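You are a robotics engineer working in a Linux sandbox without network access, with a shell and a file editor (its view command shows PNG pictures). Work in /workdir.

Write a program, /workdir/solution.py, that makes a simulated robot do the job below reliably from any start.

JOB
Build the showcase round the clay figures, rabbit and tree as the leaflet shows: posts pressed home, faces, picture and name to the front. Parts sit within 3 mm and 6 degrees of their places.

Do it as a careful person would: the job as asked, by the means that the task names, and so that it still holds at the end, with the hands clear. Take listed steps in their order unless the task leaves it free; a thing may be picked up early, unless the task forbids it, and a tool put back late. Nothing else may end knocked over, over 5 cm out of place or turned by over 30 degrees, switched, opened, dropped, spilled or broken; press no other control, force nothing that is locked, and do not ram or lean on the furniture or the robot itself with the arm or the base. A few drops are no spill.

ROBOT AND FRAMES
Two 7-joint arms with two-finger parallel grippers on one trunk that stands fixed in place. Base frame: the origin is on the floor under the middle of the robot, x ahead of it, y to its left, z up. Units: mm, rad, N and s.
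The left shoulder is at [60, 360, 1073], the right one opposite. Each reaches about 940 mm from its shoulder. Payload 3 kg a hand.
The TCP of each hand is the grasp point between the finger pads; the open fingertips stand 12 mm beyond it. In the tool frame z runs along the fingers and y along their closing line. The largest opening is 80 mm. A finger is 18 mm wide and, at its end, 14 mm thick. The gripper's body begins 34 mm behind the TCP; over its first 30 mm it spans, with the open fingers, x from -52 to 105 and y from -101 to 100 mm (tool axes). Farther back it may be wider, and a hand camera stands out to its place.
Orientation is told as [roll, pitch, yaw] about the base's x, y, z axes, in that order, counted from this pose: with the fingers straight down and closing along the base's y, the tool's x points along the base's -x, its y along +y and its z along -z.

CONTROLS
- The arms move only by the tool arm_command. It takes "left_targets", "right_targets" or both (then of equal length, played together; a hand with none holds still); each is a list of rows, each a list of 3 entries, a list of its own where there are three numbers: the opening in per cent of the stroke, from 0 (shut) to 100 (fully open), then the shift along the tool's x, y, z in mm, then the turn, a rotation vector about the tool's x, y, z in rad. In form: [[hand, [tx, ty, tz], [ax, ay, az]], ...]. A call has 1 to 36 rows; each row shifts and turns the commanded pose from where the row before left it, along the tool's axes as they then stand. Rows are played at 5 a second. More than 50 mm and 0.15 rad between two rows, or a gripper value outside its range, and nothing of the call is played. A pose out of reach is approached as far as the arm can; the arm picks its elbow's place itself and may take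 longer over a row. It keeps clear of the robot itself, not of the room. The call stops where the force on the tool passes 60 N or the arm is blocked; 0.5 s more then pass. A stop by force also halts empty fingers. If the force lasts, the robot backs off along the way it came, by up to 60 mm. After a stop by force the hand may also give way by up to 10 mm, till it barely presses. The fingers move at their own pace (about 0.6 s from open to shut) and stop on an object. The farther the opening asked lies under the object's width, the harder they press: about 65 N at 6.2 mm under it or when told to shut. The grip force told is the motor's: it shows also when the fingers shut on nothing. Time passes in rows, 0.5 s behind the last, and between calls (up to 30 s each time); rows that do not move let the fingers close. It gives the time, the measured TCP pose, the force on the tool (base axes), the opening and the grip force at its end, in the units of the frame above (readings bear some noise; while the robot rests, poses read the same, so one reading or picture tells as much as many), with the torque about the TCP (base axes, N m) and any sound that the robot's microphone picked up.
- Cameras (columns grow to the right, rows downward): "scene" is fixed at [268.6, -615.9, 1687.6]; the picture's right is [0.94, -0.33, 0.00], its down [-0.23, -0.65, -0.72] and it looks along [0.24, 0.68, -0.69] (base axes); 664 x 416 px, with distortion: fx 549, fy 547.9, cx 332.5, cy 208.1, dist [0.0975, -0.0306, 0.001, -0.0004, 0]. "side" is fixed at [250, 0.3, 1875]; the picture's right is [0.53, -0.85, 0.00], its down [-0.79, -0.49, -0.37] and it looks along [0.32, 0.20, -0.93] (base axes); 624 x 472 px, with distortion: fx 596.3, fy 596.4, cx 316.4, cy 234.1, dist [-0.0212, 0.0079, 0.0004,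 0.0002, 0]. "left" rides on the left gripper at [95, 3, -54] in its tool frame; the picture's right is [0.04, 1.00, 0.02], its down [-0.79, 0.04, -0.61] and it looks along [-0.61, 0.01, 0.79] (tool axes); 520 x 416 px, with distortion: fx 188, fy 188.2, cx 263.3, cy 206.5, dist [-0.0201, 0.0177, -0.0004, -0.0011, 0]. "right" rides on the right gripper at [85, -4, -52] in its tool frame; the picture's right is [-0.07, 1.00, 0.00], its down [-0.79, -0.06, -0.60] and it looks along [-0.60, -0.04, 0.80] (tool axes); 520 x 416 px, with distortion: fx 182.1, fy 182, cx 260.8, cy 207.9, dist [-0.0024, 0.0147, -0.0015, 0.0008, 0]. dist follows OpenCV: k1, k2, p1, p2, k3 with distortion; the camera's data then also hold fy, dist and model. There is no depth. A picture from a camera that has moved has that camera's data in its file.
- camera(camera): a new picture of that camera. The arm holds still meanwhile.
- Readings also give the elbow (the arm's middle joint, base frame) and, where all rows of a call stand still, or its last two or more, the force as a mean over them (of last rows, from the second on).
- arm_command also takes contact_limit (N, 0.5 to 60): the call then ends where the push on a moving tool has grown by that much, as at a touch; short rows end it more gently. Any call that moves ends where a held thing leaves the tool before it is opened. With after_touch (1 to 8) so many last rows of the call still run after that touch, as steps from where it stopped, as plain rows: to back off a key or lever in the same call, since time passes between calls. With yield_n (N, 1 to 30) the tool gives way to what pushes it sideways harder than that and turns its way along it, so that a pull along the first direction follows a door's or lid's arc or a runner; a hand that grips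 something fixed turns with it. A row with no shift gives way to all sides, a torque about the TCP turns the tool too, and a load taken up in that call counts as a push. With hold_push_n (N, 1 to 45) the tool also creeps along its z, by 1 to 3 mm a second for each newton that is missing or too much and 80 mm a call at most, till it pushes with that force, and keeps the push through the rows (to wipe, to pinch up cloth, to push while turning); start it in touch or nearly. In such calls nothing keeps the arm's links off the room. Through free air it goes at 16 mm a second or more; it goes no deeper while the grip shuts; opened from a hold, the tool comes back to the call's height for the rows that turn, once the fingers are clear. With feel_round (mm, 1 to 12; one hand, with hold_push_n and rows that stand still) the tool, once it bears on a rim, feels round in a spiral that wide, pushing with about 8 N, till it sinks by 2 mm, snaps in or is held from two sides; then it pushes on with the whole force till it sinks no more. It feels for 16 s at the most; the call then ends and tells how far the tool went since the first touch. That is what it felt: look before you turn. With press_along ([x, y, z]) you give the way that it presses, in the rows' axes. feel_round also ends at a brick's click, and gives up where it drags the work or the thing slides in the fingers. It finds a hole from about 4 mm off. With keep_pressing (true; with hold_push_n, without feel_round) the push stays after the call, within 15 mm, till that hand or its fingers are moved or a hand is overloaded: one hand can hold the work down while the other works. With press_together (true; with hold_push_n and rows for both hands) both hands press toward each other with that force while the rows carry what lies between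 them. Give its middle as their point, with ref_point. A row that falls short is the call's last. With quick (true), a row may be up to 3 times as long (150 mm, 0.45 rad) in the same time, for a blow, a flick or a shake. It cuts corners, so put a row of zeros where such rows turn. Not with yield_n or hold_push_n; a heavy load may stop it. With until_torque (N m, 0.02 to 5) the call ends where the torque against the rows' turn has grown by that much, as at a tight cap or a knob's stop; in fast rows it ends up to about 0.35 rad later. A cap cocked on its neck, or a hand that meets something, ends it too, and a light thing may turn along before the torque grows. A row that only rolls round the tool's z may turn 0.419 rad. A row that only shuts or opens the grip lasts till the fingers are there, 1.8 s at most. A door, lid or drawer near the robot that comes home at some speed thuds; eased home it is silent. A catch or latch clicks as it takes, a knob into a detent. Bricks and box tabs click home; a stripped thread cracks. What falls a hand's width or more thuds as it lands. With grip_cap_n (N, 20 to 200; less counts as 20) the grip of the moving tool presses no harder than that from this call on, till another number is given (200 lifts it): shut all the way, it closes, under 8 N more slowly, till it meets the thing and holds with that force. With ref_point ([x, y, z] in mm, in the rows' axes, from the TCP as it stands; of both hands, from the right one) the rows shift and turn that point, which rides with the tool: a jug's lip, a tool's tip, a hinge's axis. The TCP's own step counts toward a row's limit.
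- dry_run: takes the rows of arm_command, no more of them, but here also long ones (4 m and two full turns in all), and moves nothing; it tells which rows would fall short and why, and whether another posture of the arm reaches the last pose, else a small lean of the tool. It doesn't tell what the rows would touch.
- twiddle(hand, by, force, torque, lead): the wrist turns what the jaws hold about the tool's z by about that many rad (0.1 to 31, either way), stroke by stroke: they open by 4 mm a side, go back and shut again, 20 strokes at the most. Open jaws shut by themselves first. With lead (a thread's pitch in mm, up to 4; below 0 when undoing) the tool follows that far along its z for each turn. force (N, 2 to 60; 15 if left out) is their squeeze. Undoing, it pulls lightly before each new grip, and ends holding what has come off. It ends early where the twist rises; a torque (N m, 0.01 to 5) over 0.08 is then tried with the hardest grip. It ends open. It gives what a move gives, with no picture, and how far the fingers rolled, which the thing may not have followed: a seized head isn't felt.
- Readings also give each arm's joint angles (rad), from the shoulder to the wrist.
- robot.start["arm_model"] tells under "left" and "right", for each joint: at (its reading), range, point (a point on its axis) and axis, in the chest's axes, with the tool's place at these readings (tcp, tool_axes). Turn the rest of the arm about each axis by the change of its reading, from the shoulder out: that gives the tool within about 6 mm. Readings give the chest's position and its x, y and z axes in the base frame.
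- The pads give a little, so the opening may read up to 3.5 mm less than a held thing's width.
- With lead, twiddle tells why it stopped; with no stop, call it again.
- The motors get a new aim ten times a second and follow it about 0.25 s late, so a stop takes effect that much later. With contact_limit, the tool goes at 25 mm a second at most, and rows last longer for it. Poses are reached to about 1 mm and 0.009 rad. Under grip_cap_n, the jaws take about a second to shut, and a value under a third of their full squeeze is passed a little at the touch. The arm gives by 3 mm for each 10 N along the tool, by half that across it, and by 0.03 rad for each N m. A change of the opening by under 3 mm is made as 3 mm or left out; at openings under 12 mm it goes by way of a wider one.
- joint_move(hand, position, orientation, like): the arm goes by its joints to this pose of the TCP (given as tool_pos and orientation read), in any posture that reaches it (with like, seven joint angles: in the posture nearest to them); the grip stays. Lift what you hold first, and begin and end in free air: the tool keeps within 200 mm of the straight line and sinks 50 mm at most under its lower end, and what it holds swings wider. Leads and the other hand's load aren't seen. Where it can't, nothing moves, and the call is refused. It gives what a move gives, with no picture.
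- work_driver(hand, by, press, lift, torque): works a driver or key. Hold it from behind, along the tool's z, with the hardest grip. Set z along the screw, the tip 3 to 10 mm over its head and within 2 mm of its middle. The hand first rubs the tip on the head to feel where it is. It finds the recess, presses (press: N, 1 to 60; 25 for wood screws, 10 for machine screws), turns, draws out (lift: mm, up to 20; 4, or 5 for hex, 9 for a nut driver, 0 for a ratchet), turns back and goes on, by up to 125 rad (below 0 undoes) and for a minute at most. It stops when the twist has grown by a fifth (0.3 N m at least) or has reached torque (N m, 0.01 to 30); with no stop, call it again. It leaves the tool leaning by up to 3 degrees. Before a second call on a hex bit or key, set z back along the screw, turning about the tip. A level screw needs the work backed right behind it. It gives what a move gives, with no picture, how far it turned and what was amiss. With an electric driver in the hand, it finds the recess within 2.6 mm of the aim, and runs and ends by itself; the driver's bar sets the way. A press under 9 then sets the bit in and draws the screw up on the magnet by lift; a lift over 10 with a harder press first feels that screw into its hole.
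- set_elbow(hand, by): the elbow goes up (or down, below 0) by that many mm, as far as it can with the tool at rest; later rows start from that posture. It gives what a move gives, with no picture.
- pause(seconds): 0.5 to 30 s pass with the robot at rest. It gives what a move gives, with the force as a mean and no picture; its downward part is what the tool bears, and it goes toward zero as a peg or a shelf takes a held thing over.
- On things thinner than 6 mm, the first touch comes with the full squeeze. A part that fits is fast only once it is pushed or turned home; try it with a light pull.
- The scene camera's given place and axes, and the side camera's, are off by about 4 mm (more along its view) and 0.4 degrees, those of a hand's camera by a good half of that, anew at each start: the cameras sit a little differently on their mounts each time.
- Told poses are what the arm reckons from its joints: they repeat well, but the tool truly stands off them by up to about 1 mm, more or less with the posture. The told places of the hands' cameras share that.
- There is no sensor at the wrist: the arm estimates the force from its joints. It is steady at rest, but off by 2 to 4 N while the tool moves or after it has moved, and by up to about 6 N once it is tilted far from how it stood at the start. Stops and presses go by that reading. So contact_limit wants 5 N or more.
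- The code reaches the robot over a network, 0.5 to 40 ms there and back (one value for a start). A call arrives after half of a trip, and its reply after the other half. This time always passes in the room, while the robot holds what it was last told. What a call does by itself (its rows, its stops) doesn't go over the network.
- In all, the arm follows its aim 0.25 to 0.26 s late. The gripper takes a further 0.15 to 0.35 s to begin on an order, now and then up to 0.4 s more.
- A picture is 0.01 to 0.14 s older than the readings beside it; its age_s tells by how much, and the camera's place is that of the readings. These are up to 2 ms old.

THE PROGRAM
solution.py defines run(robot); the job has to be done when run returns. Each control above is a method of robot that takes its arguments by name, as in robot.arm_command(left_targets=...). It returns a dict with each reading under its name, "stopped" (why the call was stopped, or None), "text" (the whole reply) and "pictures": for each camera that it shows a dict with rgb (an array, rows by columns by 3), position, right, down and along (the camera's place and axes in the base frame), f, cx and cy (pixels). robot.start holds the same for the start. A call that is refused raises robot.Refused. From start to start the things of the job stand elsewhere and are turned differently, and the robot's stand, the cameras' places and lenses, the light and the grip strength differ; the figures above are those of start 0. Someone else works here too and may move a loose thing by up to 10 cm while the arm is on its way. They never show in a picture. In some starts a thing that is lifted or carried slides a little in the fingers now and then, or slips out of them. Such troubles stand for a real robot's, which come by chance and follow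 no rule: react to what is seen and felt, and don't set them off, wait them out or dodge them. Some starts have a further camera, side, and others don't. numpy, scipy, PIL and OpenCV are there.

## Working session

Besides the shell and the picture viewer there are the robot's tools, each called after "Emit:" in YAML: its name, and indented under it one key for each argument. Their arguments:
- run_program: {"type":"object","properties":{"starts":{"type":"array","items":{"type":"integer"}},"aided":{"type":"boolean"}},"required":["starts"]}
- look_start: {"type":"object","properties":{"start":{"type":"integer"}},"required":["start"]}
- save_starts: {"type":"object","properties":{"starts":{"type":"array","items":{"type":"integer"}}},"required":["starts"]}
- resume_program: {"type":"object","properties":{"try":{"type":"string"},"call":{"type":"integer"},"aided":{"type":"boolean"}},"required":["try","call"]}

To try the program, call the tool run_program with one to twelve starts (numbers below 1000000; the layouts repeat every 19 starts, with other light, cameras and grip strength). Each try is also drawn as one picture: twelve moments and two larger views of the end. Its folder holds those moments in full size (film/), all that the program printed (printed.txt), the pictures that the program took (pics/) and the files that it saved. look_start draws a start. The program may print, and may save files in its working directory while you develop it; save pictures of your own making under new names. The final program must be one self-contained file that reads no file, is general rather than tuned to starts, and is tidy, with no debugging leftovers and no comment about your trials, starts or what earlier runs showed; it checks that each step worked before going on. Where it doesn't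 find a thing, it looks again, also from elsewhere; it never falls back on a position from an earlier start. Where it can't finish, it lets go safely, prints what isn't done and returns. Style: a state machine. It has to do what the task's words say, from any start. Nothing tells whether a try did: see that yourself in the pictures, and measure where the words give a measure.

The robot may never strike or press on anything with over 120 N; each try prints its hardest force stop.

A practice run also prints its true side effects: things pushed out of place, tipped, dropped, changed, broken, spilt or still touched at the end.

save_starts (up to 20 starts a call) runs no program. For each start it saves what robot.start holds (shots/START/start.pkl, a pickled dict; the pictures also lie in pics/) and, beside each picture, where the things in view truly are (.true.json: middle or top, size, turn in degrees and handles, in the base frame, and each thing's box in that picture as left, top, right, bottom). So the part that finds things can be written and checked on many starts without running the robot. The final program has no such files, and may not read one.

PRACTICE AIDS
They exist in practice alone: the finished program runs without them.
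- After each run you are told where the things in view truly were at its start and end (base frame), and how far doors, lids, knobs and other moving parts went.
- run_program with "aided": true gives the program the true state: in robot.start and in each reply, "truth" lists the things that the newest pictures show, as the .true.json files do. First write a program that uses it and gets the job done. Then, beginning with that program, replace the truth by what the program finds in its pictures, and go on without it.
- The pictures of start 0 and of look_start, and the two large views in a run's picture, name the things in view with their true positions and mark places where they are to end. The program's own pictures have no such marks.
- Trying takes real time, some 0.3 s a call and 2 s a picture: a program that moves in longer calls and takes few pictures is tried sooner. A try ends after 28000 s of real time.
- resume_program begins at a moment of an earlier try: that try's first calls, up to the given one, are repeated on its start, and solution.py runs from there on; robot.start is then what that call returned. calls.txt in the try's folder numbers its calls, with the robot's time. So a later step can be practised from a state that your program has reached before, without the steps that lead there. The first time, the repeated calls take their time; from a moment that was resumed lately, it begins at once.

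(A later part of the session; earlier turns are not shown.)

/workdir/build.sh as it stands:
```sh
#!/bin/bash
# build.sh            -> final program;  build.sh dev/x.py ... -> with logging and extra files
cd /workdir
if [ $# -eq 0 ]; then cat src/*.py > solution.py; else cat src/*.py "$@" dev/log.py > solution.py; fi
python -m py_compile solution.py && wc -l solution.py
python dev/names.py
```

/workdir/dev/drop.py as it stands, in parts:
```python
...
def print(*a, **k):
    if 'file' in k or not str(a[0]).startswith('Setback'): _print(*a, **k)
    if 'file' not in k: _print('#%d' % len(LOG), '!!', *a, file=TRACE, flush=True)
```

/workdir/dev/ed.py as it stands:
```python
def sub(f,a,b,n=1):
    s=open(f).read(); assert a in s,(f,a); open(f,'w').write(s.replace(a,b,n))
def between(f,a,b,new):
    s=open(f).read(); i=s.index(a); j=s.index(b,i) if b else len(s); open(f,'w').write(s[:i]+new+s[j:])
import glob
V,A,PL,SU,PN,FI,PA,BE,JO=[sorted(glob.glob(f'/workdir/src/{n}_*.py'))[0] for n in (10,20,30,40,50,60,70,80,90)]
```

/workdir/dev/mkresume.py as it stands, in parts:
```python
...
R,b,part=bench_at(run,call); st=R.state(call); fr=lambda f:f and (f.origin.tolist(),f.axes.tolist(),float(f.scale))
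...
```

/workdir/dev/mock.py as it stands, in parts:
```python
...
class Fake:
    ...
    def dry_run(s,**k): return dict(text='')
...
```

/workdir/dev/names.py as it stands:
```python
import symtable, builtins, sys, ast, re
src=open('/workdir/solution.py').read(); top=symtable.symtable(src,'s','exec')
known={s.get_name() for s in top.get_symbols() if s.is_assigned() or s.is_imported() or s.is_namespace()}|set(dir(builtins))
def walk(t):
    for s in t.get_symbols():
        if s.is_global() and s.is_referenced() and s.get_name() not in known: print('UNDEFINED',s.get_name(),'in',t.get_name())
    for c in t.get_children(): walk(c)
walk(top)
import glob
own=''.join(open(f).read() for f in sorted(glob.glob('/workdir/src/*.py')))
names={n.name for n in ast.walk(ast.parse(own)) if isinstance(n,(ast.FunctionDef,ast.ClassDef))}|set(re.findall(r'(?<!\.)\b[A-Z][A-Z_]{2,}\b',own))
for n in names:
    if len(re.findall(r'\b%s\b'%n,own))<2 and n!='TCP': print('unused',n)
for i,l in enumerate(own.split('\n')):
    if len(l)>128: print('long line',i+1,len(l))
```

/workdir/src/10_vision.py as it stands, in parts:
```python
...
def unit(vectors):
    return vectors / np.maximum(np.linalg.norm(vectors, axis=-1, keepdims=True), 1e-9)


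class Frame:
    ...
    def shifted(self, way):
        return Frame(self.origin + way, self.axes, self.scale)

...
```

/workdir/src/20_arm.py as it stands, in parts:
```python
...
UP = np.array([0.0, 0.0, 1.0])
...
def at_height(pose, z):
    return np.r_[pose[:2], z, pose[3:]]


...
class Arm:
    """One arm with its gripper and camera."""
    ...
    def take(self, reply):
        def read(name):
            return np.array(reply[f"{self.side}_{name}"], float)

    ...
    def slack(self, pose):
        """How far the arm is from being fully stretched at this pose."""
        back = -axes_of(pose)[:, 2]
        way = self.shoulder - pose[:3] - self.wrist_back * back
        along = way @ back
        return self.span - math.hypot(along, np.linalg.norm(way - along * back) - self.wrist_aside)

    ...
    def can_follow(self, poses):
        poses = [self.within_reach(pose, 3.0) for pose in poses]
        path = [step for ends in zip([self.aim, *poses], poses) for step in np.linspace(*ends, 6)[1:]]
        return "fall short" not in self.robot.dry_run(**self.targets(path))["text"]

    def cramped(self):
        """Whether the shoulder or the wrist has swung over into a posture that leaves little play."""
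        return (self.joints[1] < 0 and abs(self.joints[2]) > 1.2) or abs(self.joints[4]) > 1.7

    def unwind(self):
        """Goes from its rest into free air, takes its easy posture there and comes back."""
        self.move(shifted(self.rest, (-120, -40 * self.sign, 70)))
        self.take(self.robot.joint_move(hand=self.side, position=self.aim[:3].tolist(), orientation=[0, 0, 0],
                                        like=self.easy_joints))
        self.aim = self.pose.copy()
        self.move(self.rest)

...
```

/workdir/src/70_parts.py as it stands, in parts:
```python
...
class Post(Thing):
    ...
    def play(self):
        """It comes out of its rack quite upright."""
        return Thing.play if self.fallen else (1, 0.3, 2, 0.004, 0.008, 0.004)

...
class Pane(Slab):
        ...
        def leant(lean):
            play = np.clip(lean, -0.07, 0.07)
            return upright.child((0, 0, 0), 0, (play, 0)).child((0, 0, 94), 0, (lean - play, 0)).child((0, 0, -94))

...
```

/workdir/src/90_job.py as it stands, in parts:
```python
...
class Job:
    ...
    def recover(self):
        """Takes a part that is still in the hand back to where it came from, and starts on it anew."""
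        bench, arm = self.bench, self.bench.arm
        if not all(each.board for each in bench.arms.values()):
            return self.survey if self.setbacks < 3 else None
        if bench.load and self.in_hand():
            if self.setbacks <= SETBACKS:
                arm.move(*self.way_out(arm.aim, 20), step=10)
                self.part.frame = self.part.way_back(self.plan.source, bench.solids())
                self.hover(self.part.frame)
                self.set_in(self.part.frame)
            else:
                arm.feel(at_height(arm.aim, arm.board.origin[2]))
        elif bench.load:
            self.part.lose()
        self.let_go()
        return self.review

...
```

View /workdir/runs/032_start526/film.png

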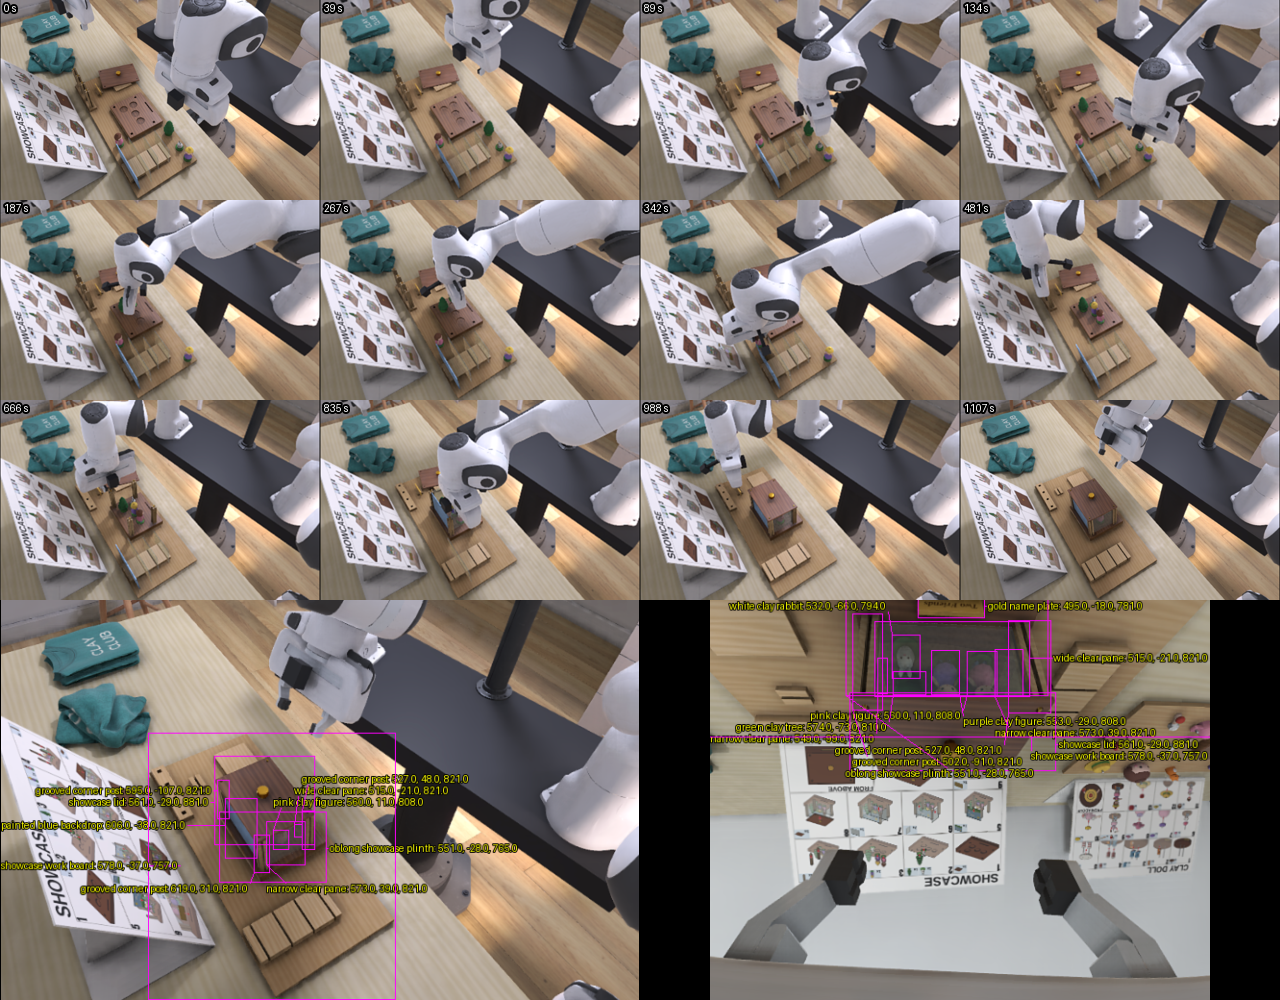

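```bash
cd /workdir && cat src/20_arm.py src/80_bench.py
```

```text
# ---------------------------------------------------------------- arms

# A pose is [x, y, z, yaw, lean_x, lean_y]: the tool is turned about the vertical by yaw,
# which is not wrapped, and then leant by a level rotation vector.

FINGERS_DOWN = np.diag([-1.0, 1.0, -1.0])
UP = np.array([0.0, 0.0, 1.0])
STROKE, RELEASE = 80.0, 10.0  # the widest opening, and by how much the fingers open to let go
GENTLE, FIRM = 20.0, 200.0  # caps on the grip force


class Trouble(Exception):
    """A step did not work out."""


def axes_of(pose):
    return turn([pose[4], pose[5], 0]) @ turn_z(pose[3]) @ FINGERS_DOWN


def lean_toward(direction):
    """The level rotation vector that turns the vertical into this direction."""
    pivot = np.cross(UP, direction)
    return unit(pivot) * math.atan2(np.linalg.norm(pivot), direction[2])


def pose_of(place, axes, near_yaw=0.0):
    lean = lean_toward(-axes[:, 2])
    rest = turn(-lean) @ axes @ FINGERS_DOWN
    return np.r_[place, near_yaw + wrap(math.atan2(rest[1, 0], rest[0, 0]) - near_yaw), lean[:2]]


def frame_of(pose):
    return Frame(pose[:3], axes_of(pose))


def shifted(pose, shift):
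    return np.r_[pose[:3] + shift, pose[3:]]


def at_height(pose, z):
    return np.r_[pose[:2], z, pose[3:]]


def aim_after_stop(path, pose):
    """The arm's aim once it has stopped at the pose: on the path, unless it has given way to the side."""
    play = np.array([0.8, 0.8, 0.8, 0.007, 0.007, 0.007])
    starts, ways = (np.array(path[:-1]) - pose) / play, np.diff(path, axis=0) / play
    shares = -np.sum(starts * ways, 1) / np.maximum(np.sum(ways ** 2, 1), 1e-9)
    nearest = min(starts + np.clip(shares, 0, 1)[:, None] * ways, key=np.linalg.norm)
    return pose + play * np.clip(nearest, -1, 1)


def corners(low, high):
    return np.array(list(itertools.product(*zip(low, high))), float)


def finger_edges(opening):
    """The edges of the pads that the hand's own camera sees, in the tool's axes."""
    rows = []
    for s in (-1, 1):
        inner, back, outer = (s * (opening / 2 + d) for d in (0, 9.37, 14.28))
        rows += [line((8.8, back, -5.4), (8.8, back, 9.75), 8, (0, -s, 0), 0.15),
                 line((8.8, inner, 9.75), (8.8, back, 9.75), 5, (0, 0, -1), 0.25),
                 line((-8.8, inner, -5.4), (-8.8, back, -5.4), 5, (1, 0, 0), 0.25),
                 line((8.8, outer, -5.4), (8.8, outer, 9.75), 5, trim=0.15)]
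    return np.vstack(rows)


class Arm:
    """One arm with its gripper and camera."""

    def __init__(self, robot, side):
        self.robot, self.side = robot, side
        self.sign = 1 if side == "left" else -1
        model = robot.start["arm_model"][side]
        joints = np.array(model["point"], float)
        self.shoulder = joints[0] + robot.start["chest position"]
        self.span = np.linalg.norm(joints[3] - joints[0]) + np.linalg.norm(joints[4] - joints[3])
        to_wrist = np.array(model["tool_axes"]) @ (joints[4] - model["tcp"])
        self.wrist_back, self.wrist_aside = -to_wrist[2], math.hypot(*to_wrist[:2])
        self.pose, self.snapped = np.zeros(6), False
        self.take(robot.start)
        self.aim = self.pose.copy()
        self.asked = min(self.opening, STROKE)
        self.fix, self.board, self.leaflet = np.zeros(6), None, None
        self.mounts, self.tones = [], []
        self.rest = np.array([600.0, self.sign * 560.0, self.shoulder[2] - 80, 0, 0, 0])
        self.easy_joints = list(model["at"])

    def take(self, reply):
        def read(name):
            return np.array(reply[f"{self.side}_{name}"], float)

        roll, pitch, yaw = read("orientation")
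        axes = turn_z(yaw) @ turn([0, pitch, 0]) @ turn([roll, 0, 0]) @ FINGERS_DOWN
        self.pose = pose_of(read("tool_pos"), axes, self.pose[3])
        self.joints, self.opening = read("joint angles"), float(read("opening"))
        self.snapped |= "snap" in str(reply.get("heard"))

    def slack(self, pose):
        """How far the arm is from being fully stretched at this pose."""
        back = -axes_of(pose)[:, 2]
        way = self.shoulder - pose[:3] - self.wrist_back * back
        along = way @ back
        return self.span - math.hypot(along, np.linalg.norm(way - along * back) - self.wrist_aside)

    def easy_yaw(self, place):
        """The yaw at which the last joint is in the middle of its range."""
        way = place[:2] - self.shoulder[:2]
        return math.atan2(way[1], way[0]) - self.sign * math.pi / 4

    def holding(self, held, frame):
        """The pose at which a thing that is held so has this frame on the board."""
        tool = self.board.carry(frame).carry(held.inverse())
        return pose_of(tool.origin, tool.axes, self.easy_yaw(tool.origin))

    def within_reach(self, pose, slack=22.0):
        """The pose, leant toward the shoulder no more than it takes to reach it."""
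        pose = np.array(pose, float)
        step = 0.03 * np.cross(UP, unit((self.shoulder - pose[:3]) * [1, 1, 0]))[:2]
        for _ in range(18):
            if self.slack(pose) < slack:
                pose[4:] += step
        while self.slack(pose) < slack:
            pose[:2] += 5 * unit(self.shoulder[:2] - pose[:2])
        return pose

    def targets(self, path):
        """The rows that lead through the poses, as the argument of a call."""
        rows = []
        for last, pose in zip([self.aim, *path], path):
            step = frame_of(last).sees(frame_of(pose))
            rows.append([100 * self.asked / STROKE, step.origin.tolist(), cv2.Rodrigues(step.axes)[0].ravel().tolist()])
        return {f"{self.side}_targets": rows}

    def can_follow(self, poses):
        poses = [self.within_reach(pose, 3.0) for pose in poses]
        path = [step for ends in zip([self.aim, *poses], poses) for step in np.linspace(*ends, 6)[1:]]
        return "fall short" not in self.robot.dry_run(**self.targets(path))["text"]

    def cramped(self):
        """Whether the shoulder or the wrist has swung over into a posture that leaves little play."""
        return (self.joints[1] < 0 and abs(self.joints[2]) > 1.2) or abs(self.joints[4]) > 1.7

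    def unwind(self):
        """Goes from its rest into free air, takes its easy posture there and comes back."""
        self.move(shifted(self.rest, (-120, -40 * self.sign, 70)))
        self.take(self.robot.joint_move(hand=self.side, position=self.aim[:3].tolist(), orientation=[0, 0, 0],
                                        like=self.easy_joints))
        self.aim = self.pose.copy()
        self.move(self.rest)

    def play(self, path, **options):
        """Sends the poses as rows, one each; returns why the arm stopped early, if it did."""
        for first in range(0, len(path), 36):
            part = path[first:first + 36]
            reply = self.robot.arm_command(**self.targets(part), **options)
            self.pose[3] = (self.aim[3] + part[-1][3]) / 2
            self.take(reply)
            self.aim = aim_after_stop([self.aim, *part], self.pose) if reply["stopped"] else np.array(part[-1], float)
            if reply["stopped"]:
                return reply["stopped"]
        return None

    def path(self, *poses, step=40.0, eased=True):
        rows, last = [], self.aim
        for pose in poses:
            way = np.asarray(pose, float) - last
            size = max(np.linalg.norm(way[:3]) / step, (abs(way[3]) + np.linalg.norm(way[4:])) / 0.14)
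            count = max(1, math.ceil(size))
            shares = np.r_[0.4, np.ones(count), 0.4] if eased and count > 1 else np.ones(count)
            rows += [last + way * t for t in np.cumsum(shares) / shares.sum()]
            last = rows[-1]
        return rows

    def move(self, *poses, step=40.0, settle=0):
        """Goes through free air along the poses and stands still for some rows."""
        rows = self.path(*poses, step=step)
        stopped = self.play(rows + [rows[-1]] * settle)
        miss = self.pose - rows[-1]
        if stopped or np.linalg.norm(miss[:3]) > 6 or np.linalg.norm(miss[3:]) > 0.06:
            self.aim = self.pose.copy()
            raise Trouble(f"the {self.side} arm did not get there ({stopped or 'it fell short'})")
        self.aim += 0.3 * miss

    def feel(self, pose, limit=7.0, step=5.0):
        """Goes toward the pose; tells whether it met something, which it did if a second go gets no farther."""
        way = unit(pose[:3] - self.aim[:3])
        for go in range(6):
            before = self.pose[:3].copy()
            if not self.play(self.path(pose, step=step, eased=False) + [pose], contact_limit=limit):
                return False
            if self.snapped or (go and (self.pose[:3] - before) @ way < 1.0):
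                break
            step = min(step, 2.5)
        return True

    def feel_along(self, poses, limit=7.0):
        return any(self.feel(pose, limit) for pose in poses)

    def grip(self, opening, force=None):
        self.asked, self.snapped = float(np.clip(opening, 0, STROKE)), False
        self.play([self.aim] * 2, **({} if force is None else {"grip_cap_n": force}))

    def look(self):
        """A picture of the hand's camera, with the fingers masked and the tool's pose beside it."""
        shot = Shot(self.robot.camera(camera=self.side)["pictures"][self.side], self.fix)
        self.mounts.append(shot.told_axes @ np.c_[axes_of(self.pose), self.pose[:3] - shot.told_place])
        mount = np.mean(self.mounts, 0)
        u, _, vt = np.linalg.svd(shot.told_axes.T @ mount[:, :3])
        shot.tool = Frame(shot.told_place + shot.told_axes.T @ mount[:, 3], u @ vt)
        self.tones.append(shot.rgb.mean((0, 1)))
        shot.opening, shot.tone = self.opening, np.mean(self.tones[:2], 0)
        half = self.opening / 2
        for s in (-1, 1):
            pad = corners((-10, half - 2, -8), (10, half + 17, 12))
            shank = np.vstack([corners((-11, half + 4, -6), (11, half + 18, -6)),
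                               corners((-12, half + 9, -38), (12, half + 29, -21))])
            for body in (pad, shank):
                shot = shot.without(shot.tool.to_base(body * [1, s, 1]))
        return shot.without(shot.tool.to_base(corners((-20, -100, -60), (22, 100, -33))))


# ---------------------------------------------------------------- moving and looking about the board

# Where the left hand looks from, with its yaw; the right hand's lookouts are their mirror images.
LOOKOUTS = [(-180, 20, 0.0), (-50, -50, 0.0), (-20, 90, -1.5), (-270, -20, 0.0)]
NO_PLAN = 100.0, None


class Bench:
    """Knows what stands where, and takes the working hand over it."""

    def __init__(self, robot, parts):
        self.arms = {side: Arm(robot, side) for side in ("right", "left")}
        self.arm = self.arms["right"]
        self.parts, self.plinth, self.stock = parts, Plinth(parts), list(STOCK)
        self.load, self.held = None, None

    def frame_of(self, thing):
        return self.plinth.frame.carry(thing.home) if thing.built else thing.frame

    def things(self, but=None):
        """The solids of all things whose place is known."""
        known = [thing for thing in [self.plinth, *self.parts] if thing.frame and thing not in (but, self.load)]
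        return [solid for thing in known for solid in thing.solids(self.frame_of(thing))]

    def solids(self, but=None):
        return GROUND + KEEP_OFF + self.stock + self.things(but)

    def on_plinth(self, place):
        return beside(place[None], self.plinth.solids(self.plinth.frame))[0, 0] < 0

    def depth_at(self, part, frame):
        """How deep the part stands in a seat, a groove or a rack at this frame."""
        sunk = top_under(frame.origin[None], GROUND)[0] - frame.origin[2] + part.foot
        return self.arm.board.scale * (part.entry if self.on_plinth(frame.origin) else sunk) * (tilt_of(frame) < 0.8)

    def note(self, thing, frame):
        """Takes a thing's frame from the working hand's base frame; a rack's place that it fills is no longer a guess."""
        thing.frame = self.arm.board.sees(frame)
        if thing is self.plinth:
            thing.frame = LEVEL.child(thing.frame.origin * (1, 1, 0), thing.frame.yaw)
        self.stock = [solid for solid in self.stock if np.linalg.norm(thing.frame.origin[:2] - solid[:2]) > 14]

    def rise_for(self, pose, margin, floor=0.0):
        """How far the hand has to rise from the pose till it, with its load or with any opening, is over everything."""
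        arm = self.arm
        if self.load:
            points = np.vstack([hand_points(arm.opening), self.held.to_base(self.load.hull())])
        else:
            points = hand_points(0, STROKE / 2, STROKE)
        points = arm.board.to_local(frame_of(pose).to_base(points))
        tops = np.maximum(top_under(points, self.solids(), margin), floor)
        leaflet_gap = arm.leaflet.to_local(points) @ LEAFLET_NORMAL
        return arm.board.scale * max(np.max(tops + margin - points[:, 2]), np.max(margin - leaflet_gap) / LEAFLET_NORMAL[2])

    def lifted_clear(self, pose, margin):
        return self.arm.within_reach(shifted(pose, max(self.rise_for(pose, margin), 0) * UP), 8.0)

    def travel(self, pose, settle=2):
        """Goes straight up, across and straight down to the pose."""
        arm = self.arm
        floor = 90.0 if np.linalg.norm(pose[:2] - arm.aim[:2]) > 40 else 0.0
        way = np.linspace(arm.aim, pose, 20)
        height = max(step[2] + self.rise_for(step, 16, floor) for step in way) + (14 if self.load else 0)
        ends = [arm.within_reach(at_height(end, max(height, end[2])), 3.0) for end in (arm.aim, pose)]
        arm.move(ends[0], ends[0], ends[1], ends[1], pose, settle=settle)

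    def park(self):
        self.travel(self.arm.rest, settle=0)

    def use(self, arm):
        if arm is not self.arm or arm.cramped():
            self.park()
            self.arm = arm
        if arm.cramped():
            arm.unwind()

    def look_from(self, place, yaw):
        arm = self.arm
        arm.asked = STROKE
        pose = view_pose(arm, arm.board, place, yaw)
        pose[3] = np.clip(pose[3], arm.easy_yaw(pose) - 2.4, arm.easy_yaw(pose) + 2.4)
        self.travel(self.lifted_clear(pose, 17))
        return arm.look()

    def close_shots(self, thing):
        if thing.fallen:
            top = np.r_[thing.middle(thing.frame)[:2], 115]
            return [self.look_from(top, self.arm.sign * yaw) for yaw in Figure.sights]
        top = thing.frame.to_base((0, 0, thing.height)) + 36 * UP
        return [self.look_from(top, self.arm.sign * yaw) for yaw in thing.sights]

    def weighed(self, thing, score, frame):
        """The match, with a lower score where the thing would lie sunk in the board or the table."""
        axis = self.arm.board.to_local(frame.to_base(np.outer((0.1, 0.5, 0.9), thing.height * UP)))
        sunk = np.min(axis[:, 2] - top_under(axis, [TABLE, BOARD], -4)) < thing.recline[0] / 2 - 2.5
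        return score * (0.7 if sunk and tilt_of(frame) > 0.8 else 1.0), frame

    def measured(self, thing, frame, shots):
        measure = thing.measure_fallen if thing.fallen and thing.falls() else thing.measure
        return measure(self.arm.board.carry(frame), shots)

    def accept(self, thing, match, shots, strictness=1.0):
        """Notes the match if it is good enough, and tells whether it is."""
        seen = match[0] > strictness * thing.sure
        if seen:
            self.note(thing, thing.oriented(match[1], shots))
        return seen

    def confirm(self, thing, frame, shots, strictness=1.0):
        """Measures the thing near the frame; tells whether the shots show it there."""
        return self.accept(thing, self.measured(thing, frame, shots), shots, strictness)

    def tiles(self, thing, near, reach, barred, fallen):
        """The free spots round a place, tile by tile, each at the height at which the thing would rest there."""
        plinth = [] if thing is self.plinth else self.plinth.solids(self.plinth.frame)
        taken = KEEP_OFF + barred + [solid for solid in self.things(thing) if not (thing.fallen and solid in plinth)]
        for middle in level_shifts(reach, 40) + (*near[:2], 0):
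            spots = middle + level_shifts(21, max(thing.grid, 3.0 * fallen))
            spots[:, 2] = top_under(spots, GROUND + plinth, 6)
            if thing.nest and not fallen:
                spots[beside(spots, thing.nest[:1])[0] < 0, 2] = thing.nest[1] - thing.foot
            spots = spots[np.all(beside(spots, taken if plinth else KEEP_OFF) > 4, 0) & (np.abs(spots[:, 1]) < 195)]
            if len(spots):
                yield spots

    def search(self, thing, shots, near, reach, barred):
        """The score and frame of the best match near a place, standing or, if need be, lying."""
        board = self.arm.board
        for other in self.parts:
            if other.name == thing.name and other is not thing and other.frame and other.hides:
                shots = [shot.without(board.carry(self.frame_of(other)).to_base(other.hull())) for shot in shots]
        matches = [match for lying in {False, thing.fallen}
                   for match in thing.matches(board, shots, self.tiles(thing, near, reach, barred, lying), lying)]
        thing.facing = 0.0
        return max(matches, key=lambda match: match[0], default=(0.0, None))

    def scan(self, things, barred):
        """Looks from one lookout after another till all the things are clearly seen; each gets its likeliest frame."""
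        best = dict.fromkeys(things, 0.0)
        for arm in sorted(self.arms.values(), key=lambda arm: arm.side != things[0].side):
            self.use(arm)
            for x, y, yaw in LOOKOUTS:
                shots = [self.look_from((arm.sign * x + aside, y, 200), arm.sign * yaw) for aside in (-30, 30)]
                best = {thing: score for thing, score in best.items()
                        if thing.fallen or not (thing.frame and self.confirm(thing, thing.frame, shots))}
                for thing in list(best):
                    score, frame = self.search(thing, shots, (arm.sign * x, y), 165, barred)
                    if self.accept(thing, (score, frame), shots):
                        del best[thing]
                    elif score > max(best[thing], 0.6 * thing.sure):
                        best[thing], thing.frame = score, arm.board.sees(frame)
                if not best:
                    return

    def locate(self, part, shots, lenient):
        """Measures the part where it was last seen, or near there; tells whether it was found."""
        match = self.weighed(part, *self.measured(part, part.frame, shots))
        if part.fallen or match[0] <= part.sure:
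            score, frame = self.search(part, shots, part.middle(part.frame), 0, [])
            if frame:
                match = max(match, self.weighed(part, score, frame), key=lambda each: each[0])
        strictness = 0.8 if lenient and tilt_of(match[1]) < 0.15 else 1.1
        return self.accept(part, match, shots, strictness if part.fallen else 1.0)

    def inspect(self, part, lenient):
        """Measures the part, and the figures beside it, from close by; tells whether it is there."""
        self.use(min(self.arms.values(), key=lambda arm: arm.sign * part.frame.origin[0] - 120 * (arm is self.arm)))
        shots = self.close_shots(part)
        if not self.locate(part, shots, lenient):
            return False
        for other in self.parts:
            if isinstance(other, Figure) and other is not part and other.frame and not other.built:
                if np.linalg.norm(other.frame.origin - part.frame.origin) < 120:
                    self.confirm(other, other.frame, shots)
        return True

    def in_the_open(self, part, stances):
        """The part in each stance on each of the open spots where it has room."""
        solids = self.solids(part)
        for spot, stance in itertools.product(OPEN_SPOTS, stances):
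            hull = stance.shifted(spot).to_base(part.hull())
            if top_under(hull, solids, 6).max() <= spot[2] and beside(hull, [TABLE]).max() < 0:
                yield stance.shifted(spot)

    def plans_to(self, part, goals, solids):
        scale = self.arm.board.scale
        arms = sorted(self.arms.values(), key=lambda arm: arm is not self.arm)
        grasps = part.low_grasps([solid for solid in solids if solid[6] < 25], scale) if part.lying else part.grasps(scale)
        return ranked_plans(arms, [grasp for grasp in grasps if part.fits_hand(grasp, scale)], part.sources, goals, solids)

    def plans(self, part):
        """The ways to take the part on; where it lies hemmed in, it is first laid where it can be stood up from."""
        @functools.cache
        def leads_on(frame):
            return tilt_of(frame) < 0.8 or next(self.plans_to(part.moved_to(frame), goals, solids), NO_PLAN)[0] < 35

        if not part.frame:
            return iter(())
        solids, goals, beds = self.solids(part), part.goals(self.plinth.frame), []
        if part.lying:
            goals += [(12, stand) for stand in self.in_the_open(part, part.stands())]
            beds = [(20 + 2 * drop, bed.shifted(drop * UP)) for bed in self.in_the_open(part, part.beds()) for drop in (0, 5)]
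        return (match for match in self.plans_to(part, goals + beds, solids) if leads_on(match[1].goal))

    def easiest(self, parts):
        """The part that, together with the next one after it, takes the least strain; one that lies goes first."""
        def effort(part):
            first = next(self.plans(part), NO_PLAN)[0]
            part.built = True
            second = min(next(self.plans(other), NO_PLAN)[0] for other in parts if other is not part)
            part.built = False
            return 1.2 * first + second - 15 * (first < NO_PLAN[0] and part.lying)

        return min(parts, key=effort) if len(parts) > 1 else parts[0]
```

```bash
cd /workdir && cp solution.py old/solution_032.py && cat > solution.py <<'EOF'
import numpy as np
def run(robot):
    s = robot.start
    print(s["text"][:1800])
    print({k: s[k] for k in s if k.startswith("right")})
    if "arm_model" in s:
        print(s["arm_model"]["right"]["range"])
    from scipy.spatial.transform import Rotation as R
    axes = R.from_euler("xyz", s["right_orientation"]).as_matrix() @ np.diag([-1.0, 1, -1])
    for name, way in dict(up=(0, 0, 40), down=(0, 0, -20), ahead=(40, 0, 0), right=(0, -40, 0)).items():
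        print(name, robot.dry_run(right_targets=[[100, (np.array(way) @ axes).tolist(), [0, 0, 0]]])["text"][:500])
EOF
cat dev/mkresume.py | head -60; cat runs/032_start526/printed.txt | head -5; ls runs/032_start526/pics | tail -4
```

```text
# mkresume.py RUN CALL [last part index] -> dev/resume_state.py (job state at the SCAN/INSPECT that begins at that call)
__name__='x'; exec(open('/workdir/dev/why.py').read())
import base64
run=sys.argv[1]; run=int(run) if run.isdigit() else run; call=int(sys.argv[2]); last=int(sys.argv[3]) if len(sys.argv)>3 else 13
R,b,part=bench_at(run,call); st=R.state(call); fr=lambda f:f and (f.origin.tolist(),f.axes.tolist(),float(f.scale))
A={}
for k,a in b.arms.items():
    ds=[d for d in R.info if d['side']==k and d['call']<call]
    A[k]=dict(board=fr(a.board),leaflet=fr(a.leaflet),fix=ds[-1]['fix'].tolist(),tone=R.make(ds[-1]).tone.tolist(),yaw=float(ds[-1]['pose'][3]) if k==st['arm'] else 0.)
S=dict(arms=A,arm=st['arm'],frames=[fr(p.frame) for p in b.parts],built=st['built'],plinth=fr(b.plinth.frame),stock=b.stock,last=last,start={k:v for k,v in R.start.items() if k in('arm_model','chest position')})
open('/workdir/dev/resume_state.py','w').write('''

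import json
_S = json.loads(%r)
def _resumed_survey(self):
    b = self.bench; JOB[0] = self; F = lambda f: f and Frame(np.array(f[0]), np.array(f[1]), f[2])
    for k, a in b.arms.items():
        s = _S['arms'][k]; a.board, a.leaflet, a.fix, a.tones = F(s['board']), F(s['leaflet']), np.array(s['fix']), [np.array(s['tone'], np.float32)] * 2
        a.pose[3] = s['yaw'] + wrap(a.pose[3] - s['yaw']); a.aim = a.pose.copy()
        _p('  ', a.side, a.board.origin, 'leaflet', _f(a.leaflet))
    b.arm, b.stock, b.plinth.frame = b.arms[_S['arm']], [tuple(s) for s in _S['stock']], F(_S['plinth'])
    for p, f, bu in zip(b.parts, _S['frames'], _S['built']): p.frame, p.built, p.clicked = F(f), bu, bu
    self.steps = [[p for p in step if b.parts.index(p) <= _S['last']] for step in self.steps]
    return self.scan
Job.survey = _resumed_survey
Job.finish = lambda self: None
_init = Job.__init__
def _resumed_init(self, robot):
    robot.start = {**_S['start'], **robot.pause(seconds=0.5)}; _init(self, robot)
Job.__init__ = _resumed_init
''' % json.dumps(S,default=lambda a:a.tolist()))
print(R.name,st['call'],st['state'])
Setback: the rabbit seems to have been moved
Setback: the right arm did not get there (it fell short)
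Setback: the right arm did not get there (it fell short)
Setback: the right arm did not get there (it fell short)
Setback: the right arm did not get there (it fell short)
594_right.json
594_right.png
596_right.json
596_right.png
```

Emit:
resume_program:
  try: "032_start526"
  call: 552

```text
start 526: the program ran to its end; ended at 1076 s after 4 calls; force stops 0; side effects: none; picture: runs/033_start526/film.png
truly, at the start (base frame, mm): pink clay figure middle [671.0, 28.0, 792.0], turned -153.0 degrees; purple clay figure middle [531.0, 224.0, 792.0], turned 125.0 degrees; green clay tree middle [509.0, 110.0, 794.0], turned 138.0 degrees; white clay rabbit middle [523.0, 178.0, 778.0], turned 81.0 degrees; painted blue backdrop middle [709.0, 130.0, 803.0], turned -100.0 degrees; wide clear pane middle [667.0, 137.0, 803.0], turned -100.0 degrees; narrow clear pane middle [626.0, 144.0, 803.0], turned -100.0 degrees; narrow clear pane middle [584.0, 151.0, 803.0], turned -100.0 degrees; showcase lid middle [474.0, -241.0, 776.0], turned -23.0 degrees; gold name plate middle [587.0, -229.0, 770.0], turned 80.0 degrees; grooved corner post middle [654.0, -174.0, 814.0], turned 169.0 degrees; grooved corner post middle [646.0, -216.0, 814.0], turned 80.0 degrees; grooved corner post middle [639.0, -259.0, 814.0], turned 80.0 degrees; grooved corner post middle [632.0, -301.0, 814.0], turned -9.0 degrees; oblong showcase plinth middle [551.0, -28.0, 765.0], turned -100.0 degrees; showcase work board middle [578.0, -37.0, 757.0], turned -100.0 degrees
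truly, at the end (base frame, mm): pink clay figure middle [560.0, 11.0, 808.0], turned -99.0 degrees; purple clay figure middle [553.0, -29.0, 808.0], turned -99.0 degrees; green clay tree middle [574.0, -73.0, 810.0], turned 78.0 degrees; white clay rabbit middle [532.0, -66.0, 794.0], turned -100.0 degrees; painted blue backdrop middle [606.0, -38.0, 821.0], turned -100.0 degrees; wide clear pane middle [515.0, -21.0, 821.0], turned -100.0 degrees; narrow clear pane middle [573.0, 39.0, 821.0], turned -10.0 degrees; narrow clear pane middle [549.0, -99.0, 821.0], turned -10.0 degrees; showcase lid middle [561.0, -29.0, 881.0], turned -100.0 degrees; gold name plate middle [495.0, -18.0, 781.0], turned -100.0 degrees; grooved corner post middle [527.0, 48.0, 821.0], turned 170.0 degrees; grooved corner post middle [502.0, -91.0, 821.0], turned 80.0 degrees; grooved corner post middle [595.0, -107.0, 821.0], turned 80.0 degrees; grooved corner post middle [619.0, 31.0, 821.0], turned -10.0 degrees; oblong showcase plinth middle [551.0, -28.0, 765.0], turned -100.0 degrees; showcase work board middle [578.0, -37.0, 757.0], turned -100.0 degrees
time: 1075.9
left_tool_pos: [600.7, 560.1, 994.6]
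left_orientation: [-0.002, 0.002, -0.003]
left_contact_force: [-0.5, 0.5, -0.3]
left_torque: [-0.05, -0.16, -0.12]
left_opening: 12.8
left_grip_force: 0.0
left_joint angles: [-1.206, 0.264, 0.89, 2.053, -0.253, 0.939, -0.183]
left_elbow: [167.0, 461.0, 1365.1]
right_tool_pos: [485.2, -17.1, 900.0]
right_orientation: [0.005, -0.494, -0.173]
right_contact_force: [0.3, -1.6, -0.2]
right_torque: [0.08, -0.05, -0.02]
right_opening: 80.0
right_grip_force: 0.0
right_joint angles: [1.29, 0.607, -0.499, 1.785, 2.861, -0.578, -1.847]
right_elbow: [164.0, -141.1, 1290.9]
right hand out of reach, approached as far as the arm can: row 9 (row 9: joint 5, 6 at its end (1 is at the shoulder); short by 2.0 mm and 0.087 rad)
right joints allow a turn about the tool's z of: [3.84, -1.92]
chest position: [-0.0, -0.0, 1073.1]
chest axes: [[1.0, 0.0, 0.0], [0.0, 1.0, 0.0001], [0.0, -0.0001, 1.0]]
{'right_tool_pos': [485.2, -17.1, 900.0], 'right_orientation': [0.005, -0.494, -0.173], 'right_contact_force': [0.3, -1.6, -0.2], 'right_torque': [0.08, -0.05, -0.02], 'right_opening': 80.0, 'right_grip_force': 0.0, 'right_joint angles': [1.29, 0.607, -0.499, 1.785, 2.861, -0.578, -1.847], 'right_elbow': [164.0, -141.1, 1290.9], 'right hand out of reach, approached as far as the arm can': 'row 9 (row 9: joint 5, 6 at its end (1 is at the shoulder); short by 2.0 mm and 0.087 rad)', "right joints allow a turn about the tool's z of": [3.84, -1.92]}
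[[-2.86234, 2.86234], [-1.72788, 1.72788], [-2.86234, 2.86234], [0.10472, 3.03687], [-2.86234, 2.86234], [-0.57596, 3.12414], [-3.64774, 2.07694]]
up right hand would fall short: row 1 (row 1: joint 5, 6 at its end (1 is at the shoulder); short by 31.0 mm and 0.017 rad; another posture of the arm reaches the last pose)
down every row is in reach
ahead right hand would fall short: row 1 (row 1: joint 5, 6 at its end (1 is at the shoulder); short by 11.0 mm and 0.017 rad; another posture of the arm reaches the last pose)
right every row is in reach
```

```bash
cd /workdir && python - <<'EOF'
exec(open('dev/ed.py').read())
sub(A, '''        self.pose, self.snapped = np.zeros(6), False
''', '''        self.pose, self.snapped, self.stalled = np.zeros(6), False, False
''')
between(A, '''    def within_reach(self, pose, slack=22.0):''', '''        while self.slack(pose) < slack:''',
'''    def leant(self, pose, angle):
        """The pose, leant toward the shoulder."""
        return pose + np.r_[0, 0, 0, 0, angle * np.cross(UP, unit((self.shoulder - pose[:3]) * [1, 1, 0]))[:2]]

    def within_reach(self, pose, slack=22.0):
        """The pose, leant no more than it takes to reach it."""
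        pose = np.array(pose, float)
        for _ in range(18):
            if self.slack(pose) < slack:
                pose = self.leant(pose, 0.03)
''')
between(A, '''    def unwind(self):''', '''    def play(self, path''',
'''    def unwind(self):
        """Goes into free air, takes its easy posture and rests. With a joint at its end, the hand leans to get away."""
        free = shifted(self.rest, (-120, -40 * self.sign, 70))
        if self.stalled:
            ways = [self.leant(at_height(self.aim, free[2] + 60), angle) for angle in np.arange(8) * 0.15]
            self.move(next((way for way in ways if self.can_follow([way])), ways[-1]))
        else:
            self.move(free)
        reply = self.robot.joint_move(hand=self.side, position=free[:3].tolist(), orientation=[0, 0, 0],
                                      like=self.easy_joints)
        self.pose = free
        self.take(reply)
        self.aim = self.pose.copy()
        self.move(self.rest)

''')
sub(A, '''        if stopped or np.linalg.norm(miss[:3]) > 6 or np.linalg.norm(miss[3:]) > 0.06:
''', '''        self.stalled = not stopped and (np.linalg.norm(miss[:3]) > 6 or np.linalg.norm(miss[3:]) > 0.06)
        if stopped or self.stalled:
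''')
sub(JO, '''            return self.survey if self.setbacks < 3 else None
''', '''            return self.survey if self.setbacks < 3 else None
        if arm.stalled and arm.cramped():
            arm.unwind()
''')
EOF
cat > dev/t70.py <<'EOF'


def run(robot):
    arm = Arm(robot, "right")
    arm.stalled = True
    print("cramped", arm.cramped(), arm.pose.round(2))
    move = arm.move
    def traced(*poses, **options):
        print("from", arm.pose.round(2), arm.joints, "to", poses[-1].round(2))
        move(*poses, **options)
        print("   got", arm.pose.round(2), arm.joints)
    arm.move = traced
    arm.unwind()
    print("cramped", arm.cramped(), arm.stalled)
EOF
cat src/*.py dev/t70.py > solution.py && python -m py_compile solution.py && grep -l "fell short" runs/*/printed.txt
```

```text
runs/010_start10/printed.txt
runs/010_start15/printed.txt
runs/013_start9/printed.txt
runs/014_start12/printed.txt
runs/014_start2/printed.txt
runs/014_start9/printed.txt
runs/017_start307/printed.txt
runs/017_start311/printed.txt
runs/019_start335/printed.txt
runs/032_start526/printed.txt
```

Emit:
resume_program:
  try: "032_start526"
  call: 552

```text
start 526: the program ran to its end; ended at 1084 s after 7 calls; force stops 0; side effects: none; picture: runs/034_start526/film.png
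truly, at the start (base frame, mm): pink clay figure middle [671.0, 28.0, 792.0], turned -153.0 degrees; purple clay figure middle [531.0, 224.0, 792.0], turned 125.0 degrees; green clay tree middle [509.0, 110.0, 794.0], turned 138.0 degrees; white clay rabbit middle [523.0, 178.0, 778.0], turned 81.0 degrees; painted blue backdrop middle [709.0, 130.0, 803.0], turned -100.0 degrees; wide clear pane middle [667.0, 137.0, 803.0], turned -100.0 degrees; narrow clear pane middle [626.0, 144.0, 803.0], turned -100.0 degrees; narrow clear pane middle [584.0, 151.0, 803.0], turned -100.0 degrees; showcase lid middle [474.0, -241.0, 776.0], turned -23.0 degrees; gold name plate middle [587.0, -229.0, 770.0], turned 80.0 degrees; grooved corner post middle [654.0, -174.0, 814.0], turned 169.0 degrees; grooved corner post middle [646.0, -216.0, 814.0], turned 80.0 degrees; grooved corner post middle [639.0, -259.0, 814.0], turned 80.0 degrees; grooved corner post middle [632.0, -301.0, 814.0], turned -9.0 degrees; oblong showcase plinth middle [551.0, -28.0, 765.0], turned -100.0 degrees; showcase work board middle [578.0, -37.0, 757.0], turned -100.0 degrees
truly, at the end (base frame, mm): pink clay figure middle [560.0, 11.0, 808.0], turned -99.0 degrees; painted blue backdrop middle [606.0, -38.0, 821.0], turned -100.0 degrees; wide clear pane middle [515.0, -21.0, 821.0], turned -100.0 degrees; narrow clear pane middle [573.0, 39.0, 821.0], turned -10.0 degrees; showcase lid middle [561.0, -29.0, 881.0], turned -100.0 degrees; gold name plate middle [495.0, -18.0, 781.0], turned -100.0 degrees; grooved corner post middle [527.0, 48.0, 821.0], turned 170.0 degrees; grooved corner post middle [502.0, -91.0, 821.0], turned 80.0 degrees; grooved corner post middle [595.0,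 -107.0, 821.0], turned 80.0 degrees; grooved corner post middle [619.0, 31.0, 821.0], turned -10.0 degrees; teal t-shirt middle [639.0, -546.0, 765.0], its own corners (two of the hem, then the upper outer ends) [[585.0, -560.0, 747.0], [644.0, -540.0, 745.0], [660.0, -612.0, 745.0], [615.0, -425.0, 745.0]], the middle of its top edge [689.0, -519.0, 745.0], 22% lying open; pink doll bodice middle [759.0, 438.0, 769.0], turned -100.0 degrees; blue doll boot middle [793.0, 666.0, 768.0], turned -88.0 degrees; round doll plinth middle [821.0, 544.0, 802.0], turned -100.0 degrees; folded teal t-shirt middle [537.0, -796.0, 775.0], turned -99.0 degrees; apple doll arm middle [733.0, 365.0, 765.0], turned -100.0 degrees
cramped True [ 4.852e+02 -1.710e+01  9.000e+02 -1.700e-01 -8.000e-02 -4.900e-01]
from [ 4.852e+02 -1.710e+01  9.000e+02 -1.700e-01 -8.000e-02 -4.900e-01] [ 1.29   0.607 -0.499  1.785  2.861 -0.578 -1.847] to [ 4.8520e+02 -1.7100e+01  1.1231e+03 -1.7000e-01  2.0000e-01 -8.4000e-01]
   got [ 4.8480e+02 -1.7900e+01  1.1224e+03 -1.7000e-01  2.1000e-01 -8.4000e-01] [ 2.093  0.084 -1.138  2.056  2.18  -0.571 -1.279]
from [ 479.6 -519.9 1062.7   -0.    -0.    -0. ] [-0.003 -0.304 -0.344  2.403 -0.117  1.028 -0.269] to [ 600.  -560.   993.1    0.     0.     0. ]
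   got [ 600.5 -559.4  993.6   -0.     0.    -0. ] [ 2.000e-03  1.800e-01 -3.680e-01  2.063e+00  8.400e-02  9.150e-01
 -4.100e-01]
cramped False False
```

```bash
cd /workdir && ./build.sh && cat src/*.py | cmp - solution.py && echo "final build" && diff old/solution_032.py solution.py; cp -r src old/src_035; (OMP_NUM_THREADS=1 timeout 500 python dev/mock.py 1 5 9 | tail -4) & (OMP_NUM_THREADS=1 timeout 500 python dev/mock.py 11 13 17 | tail -4); wait; awk 'length > 125' solution.py | wc -l; grep -n -i -E "start [0-9]|trial|earlier|debug|todo|truth" solution.py
```

```text
2059 solution.py
final build
353c353
<         self.pose, self.snapped = np.zeros(6), False
---
>         self.pose, self.snapped, self.stalled = np.zeros(6), False, False
388a389,392
>     def leant(self, pose, angle):
>         """The pose, leant toward the shoulder."""
>         return pose + np.r_[0, 0, 0, 0, angle * np.cross(UP, unit((self.shoulder - pose[:3]) * [1, 1, 0]))[:2]]
> 
390c394
<         """The pose, leant toward the shoulder no more than it takes to reach it."""
---
>         """The pose, leant no more than it takes to reach it."""
392d395
<         step = 0.03 * np.cross(UP, unit((self.shoulder - pose[:3]) * [1, 1, 0]))[:2]
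395c398
<                 pose[4:] += step
---
>                 pose = self.leant(pose, 0.03)
418,421c421,431
<         """Goes from its rest into free air, takes its easy posture there and comes back."""
<         self.move(shifted(self.rest, (-120, -40 * self.sign, 70)))
<         self.take(self.robot.joint_move(hand=self.side, position=self.aim[:3].tolist(), orientation=[0, 0, 0],
<                                         like=self.easy_joints))
---
>         """Goes into free air, takes its easy posture and rests. With a joint at its end, the hand leans to get away."""
>         free = shifted(self.rest, (-120, -40 * self.sign, 70))
>         if self.stalled:
>             ways = [self.leant(at_height(self.aim, free[2] + 60), angle) for angle in np.arange(8) * 0.15]
>             self.move(next((way for way in ways if self.can_follow([way])), ways[-1]))
>         else:
>             self.move(free)
>         reply = self.robot.joint_move(hand=self.side, position=free[:3].tolist(), orientation=[0, 0, 0],
>                                       like=self.easy_joints)
>         self.pose = free
>         self.take(reply)
453c463,464
<         if stopped or np.linalg.norm(miss[:3]) > 6 or np.linalg.norm(miss[3:]) > 0.06:
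---
>         self.stalled = not stopped and (np.linalg.norm(miss[:3]) > 6 or np.linalg.norm(miss[3:]) > 0.06)
>         if stopped or self.stalled:
2013a2025,2026
>         if arm.stalled and arm.cramped():
>             arm.unwind()
1 cpu25 calls 339 pics 134 The showcase is built.;  
5 cpu27 calls 339 pics 134 The showcase is built.;  
9 cpu23 calls 343 pics 134 [rabbit l x0 z25 y158 p-0.45 l0.00 r4.4 s193] The showcase is built.;  
11 cpu34 calls 366 pics 141 [rabbit l x0 z24 y38 p0.30 l0.00 r3.8 s46] [pink f r x0 z61 y240 p0.60 l0.00 r7.5 s23] [backdr r x50 z99 y90 p0.75 l0.00 r4.8 s11] [wide p l x0 z99 y-90 p0.00 l0.42 r24.0 s27] [name p r x0 z25 y0 p0.75 l0.00 r4.3 s204] The showcase is built.;  
13 cpu26 calls 341 pics 134 The showcase is built.;  
17 cpu26 calls 339 pics 134 [rabbit l x1 z24 y142 p0.60 l0.00 r2.2 s91] The showcase is built.;  rabbit/grip/purple:2
3
```

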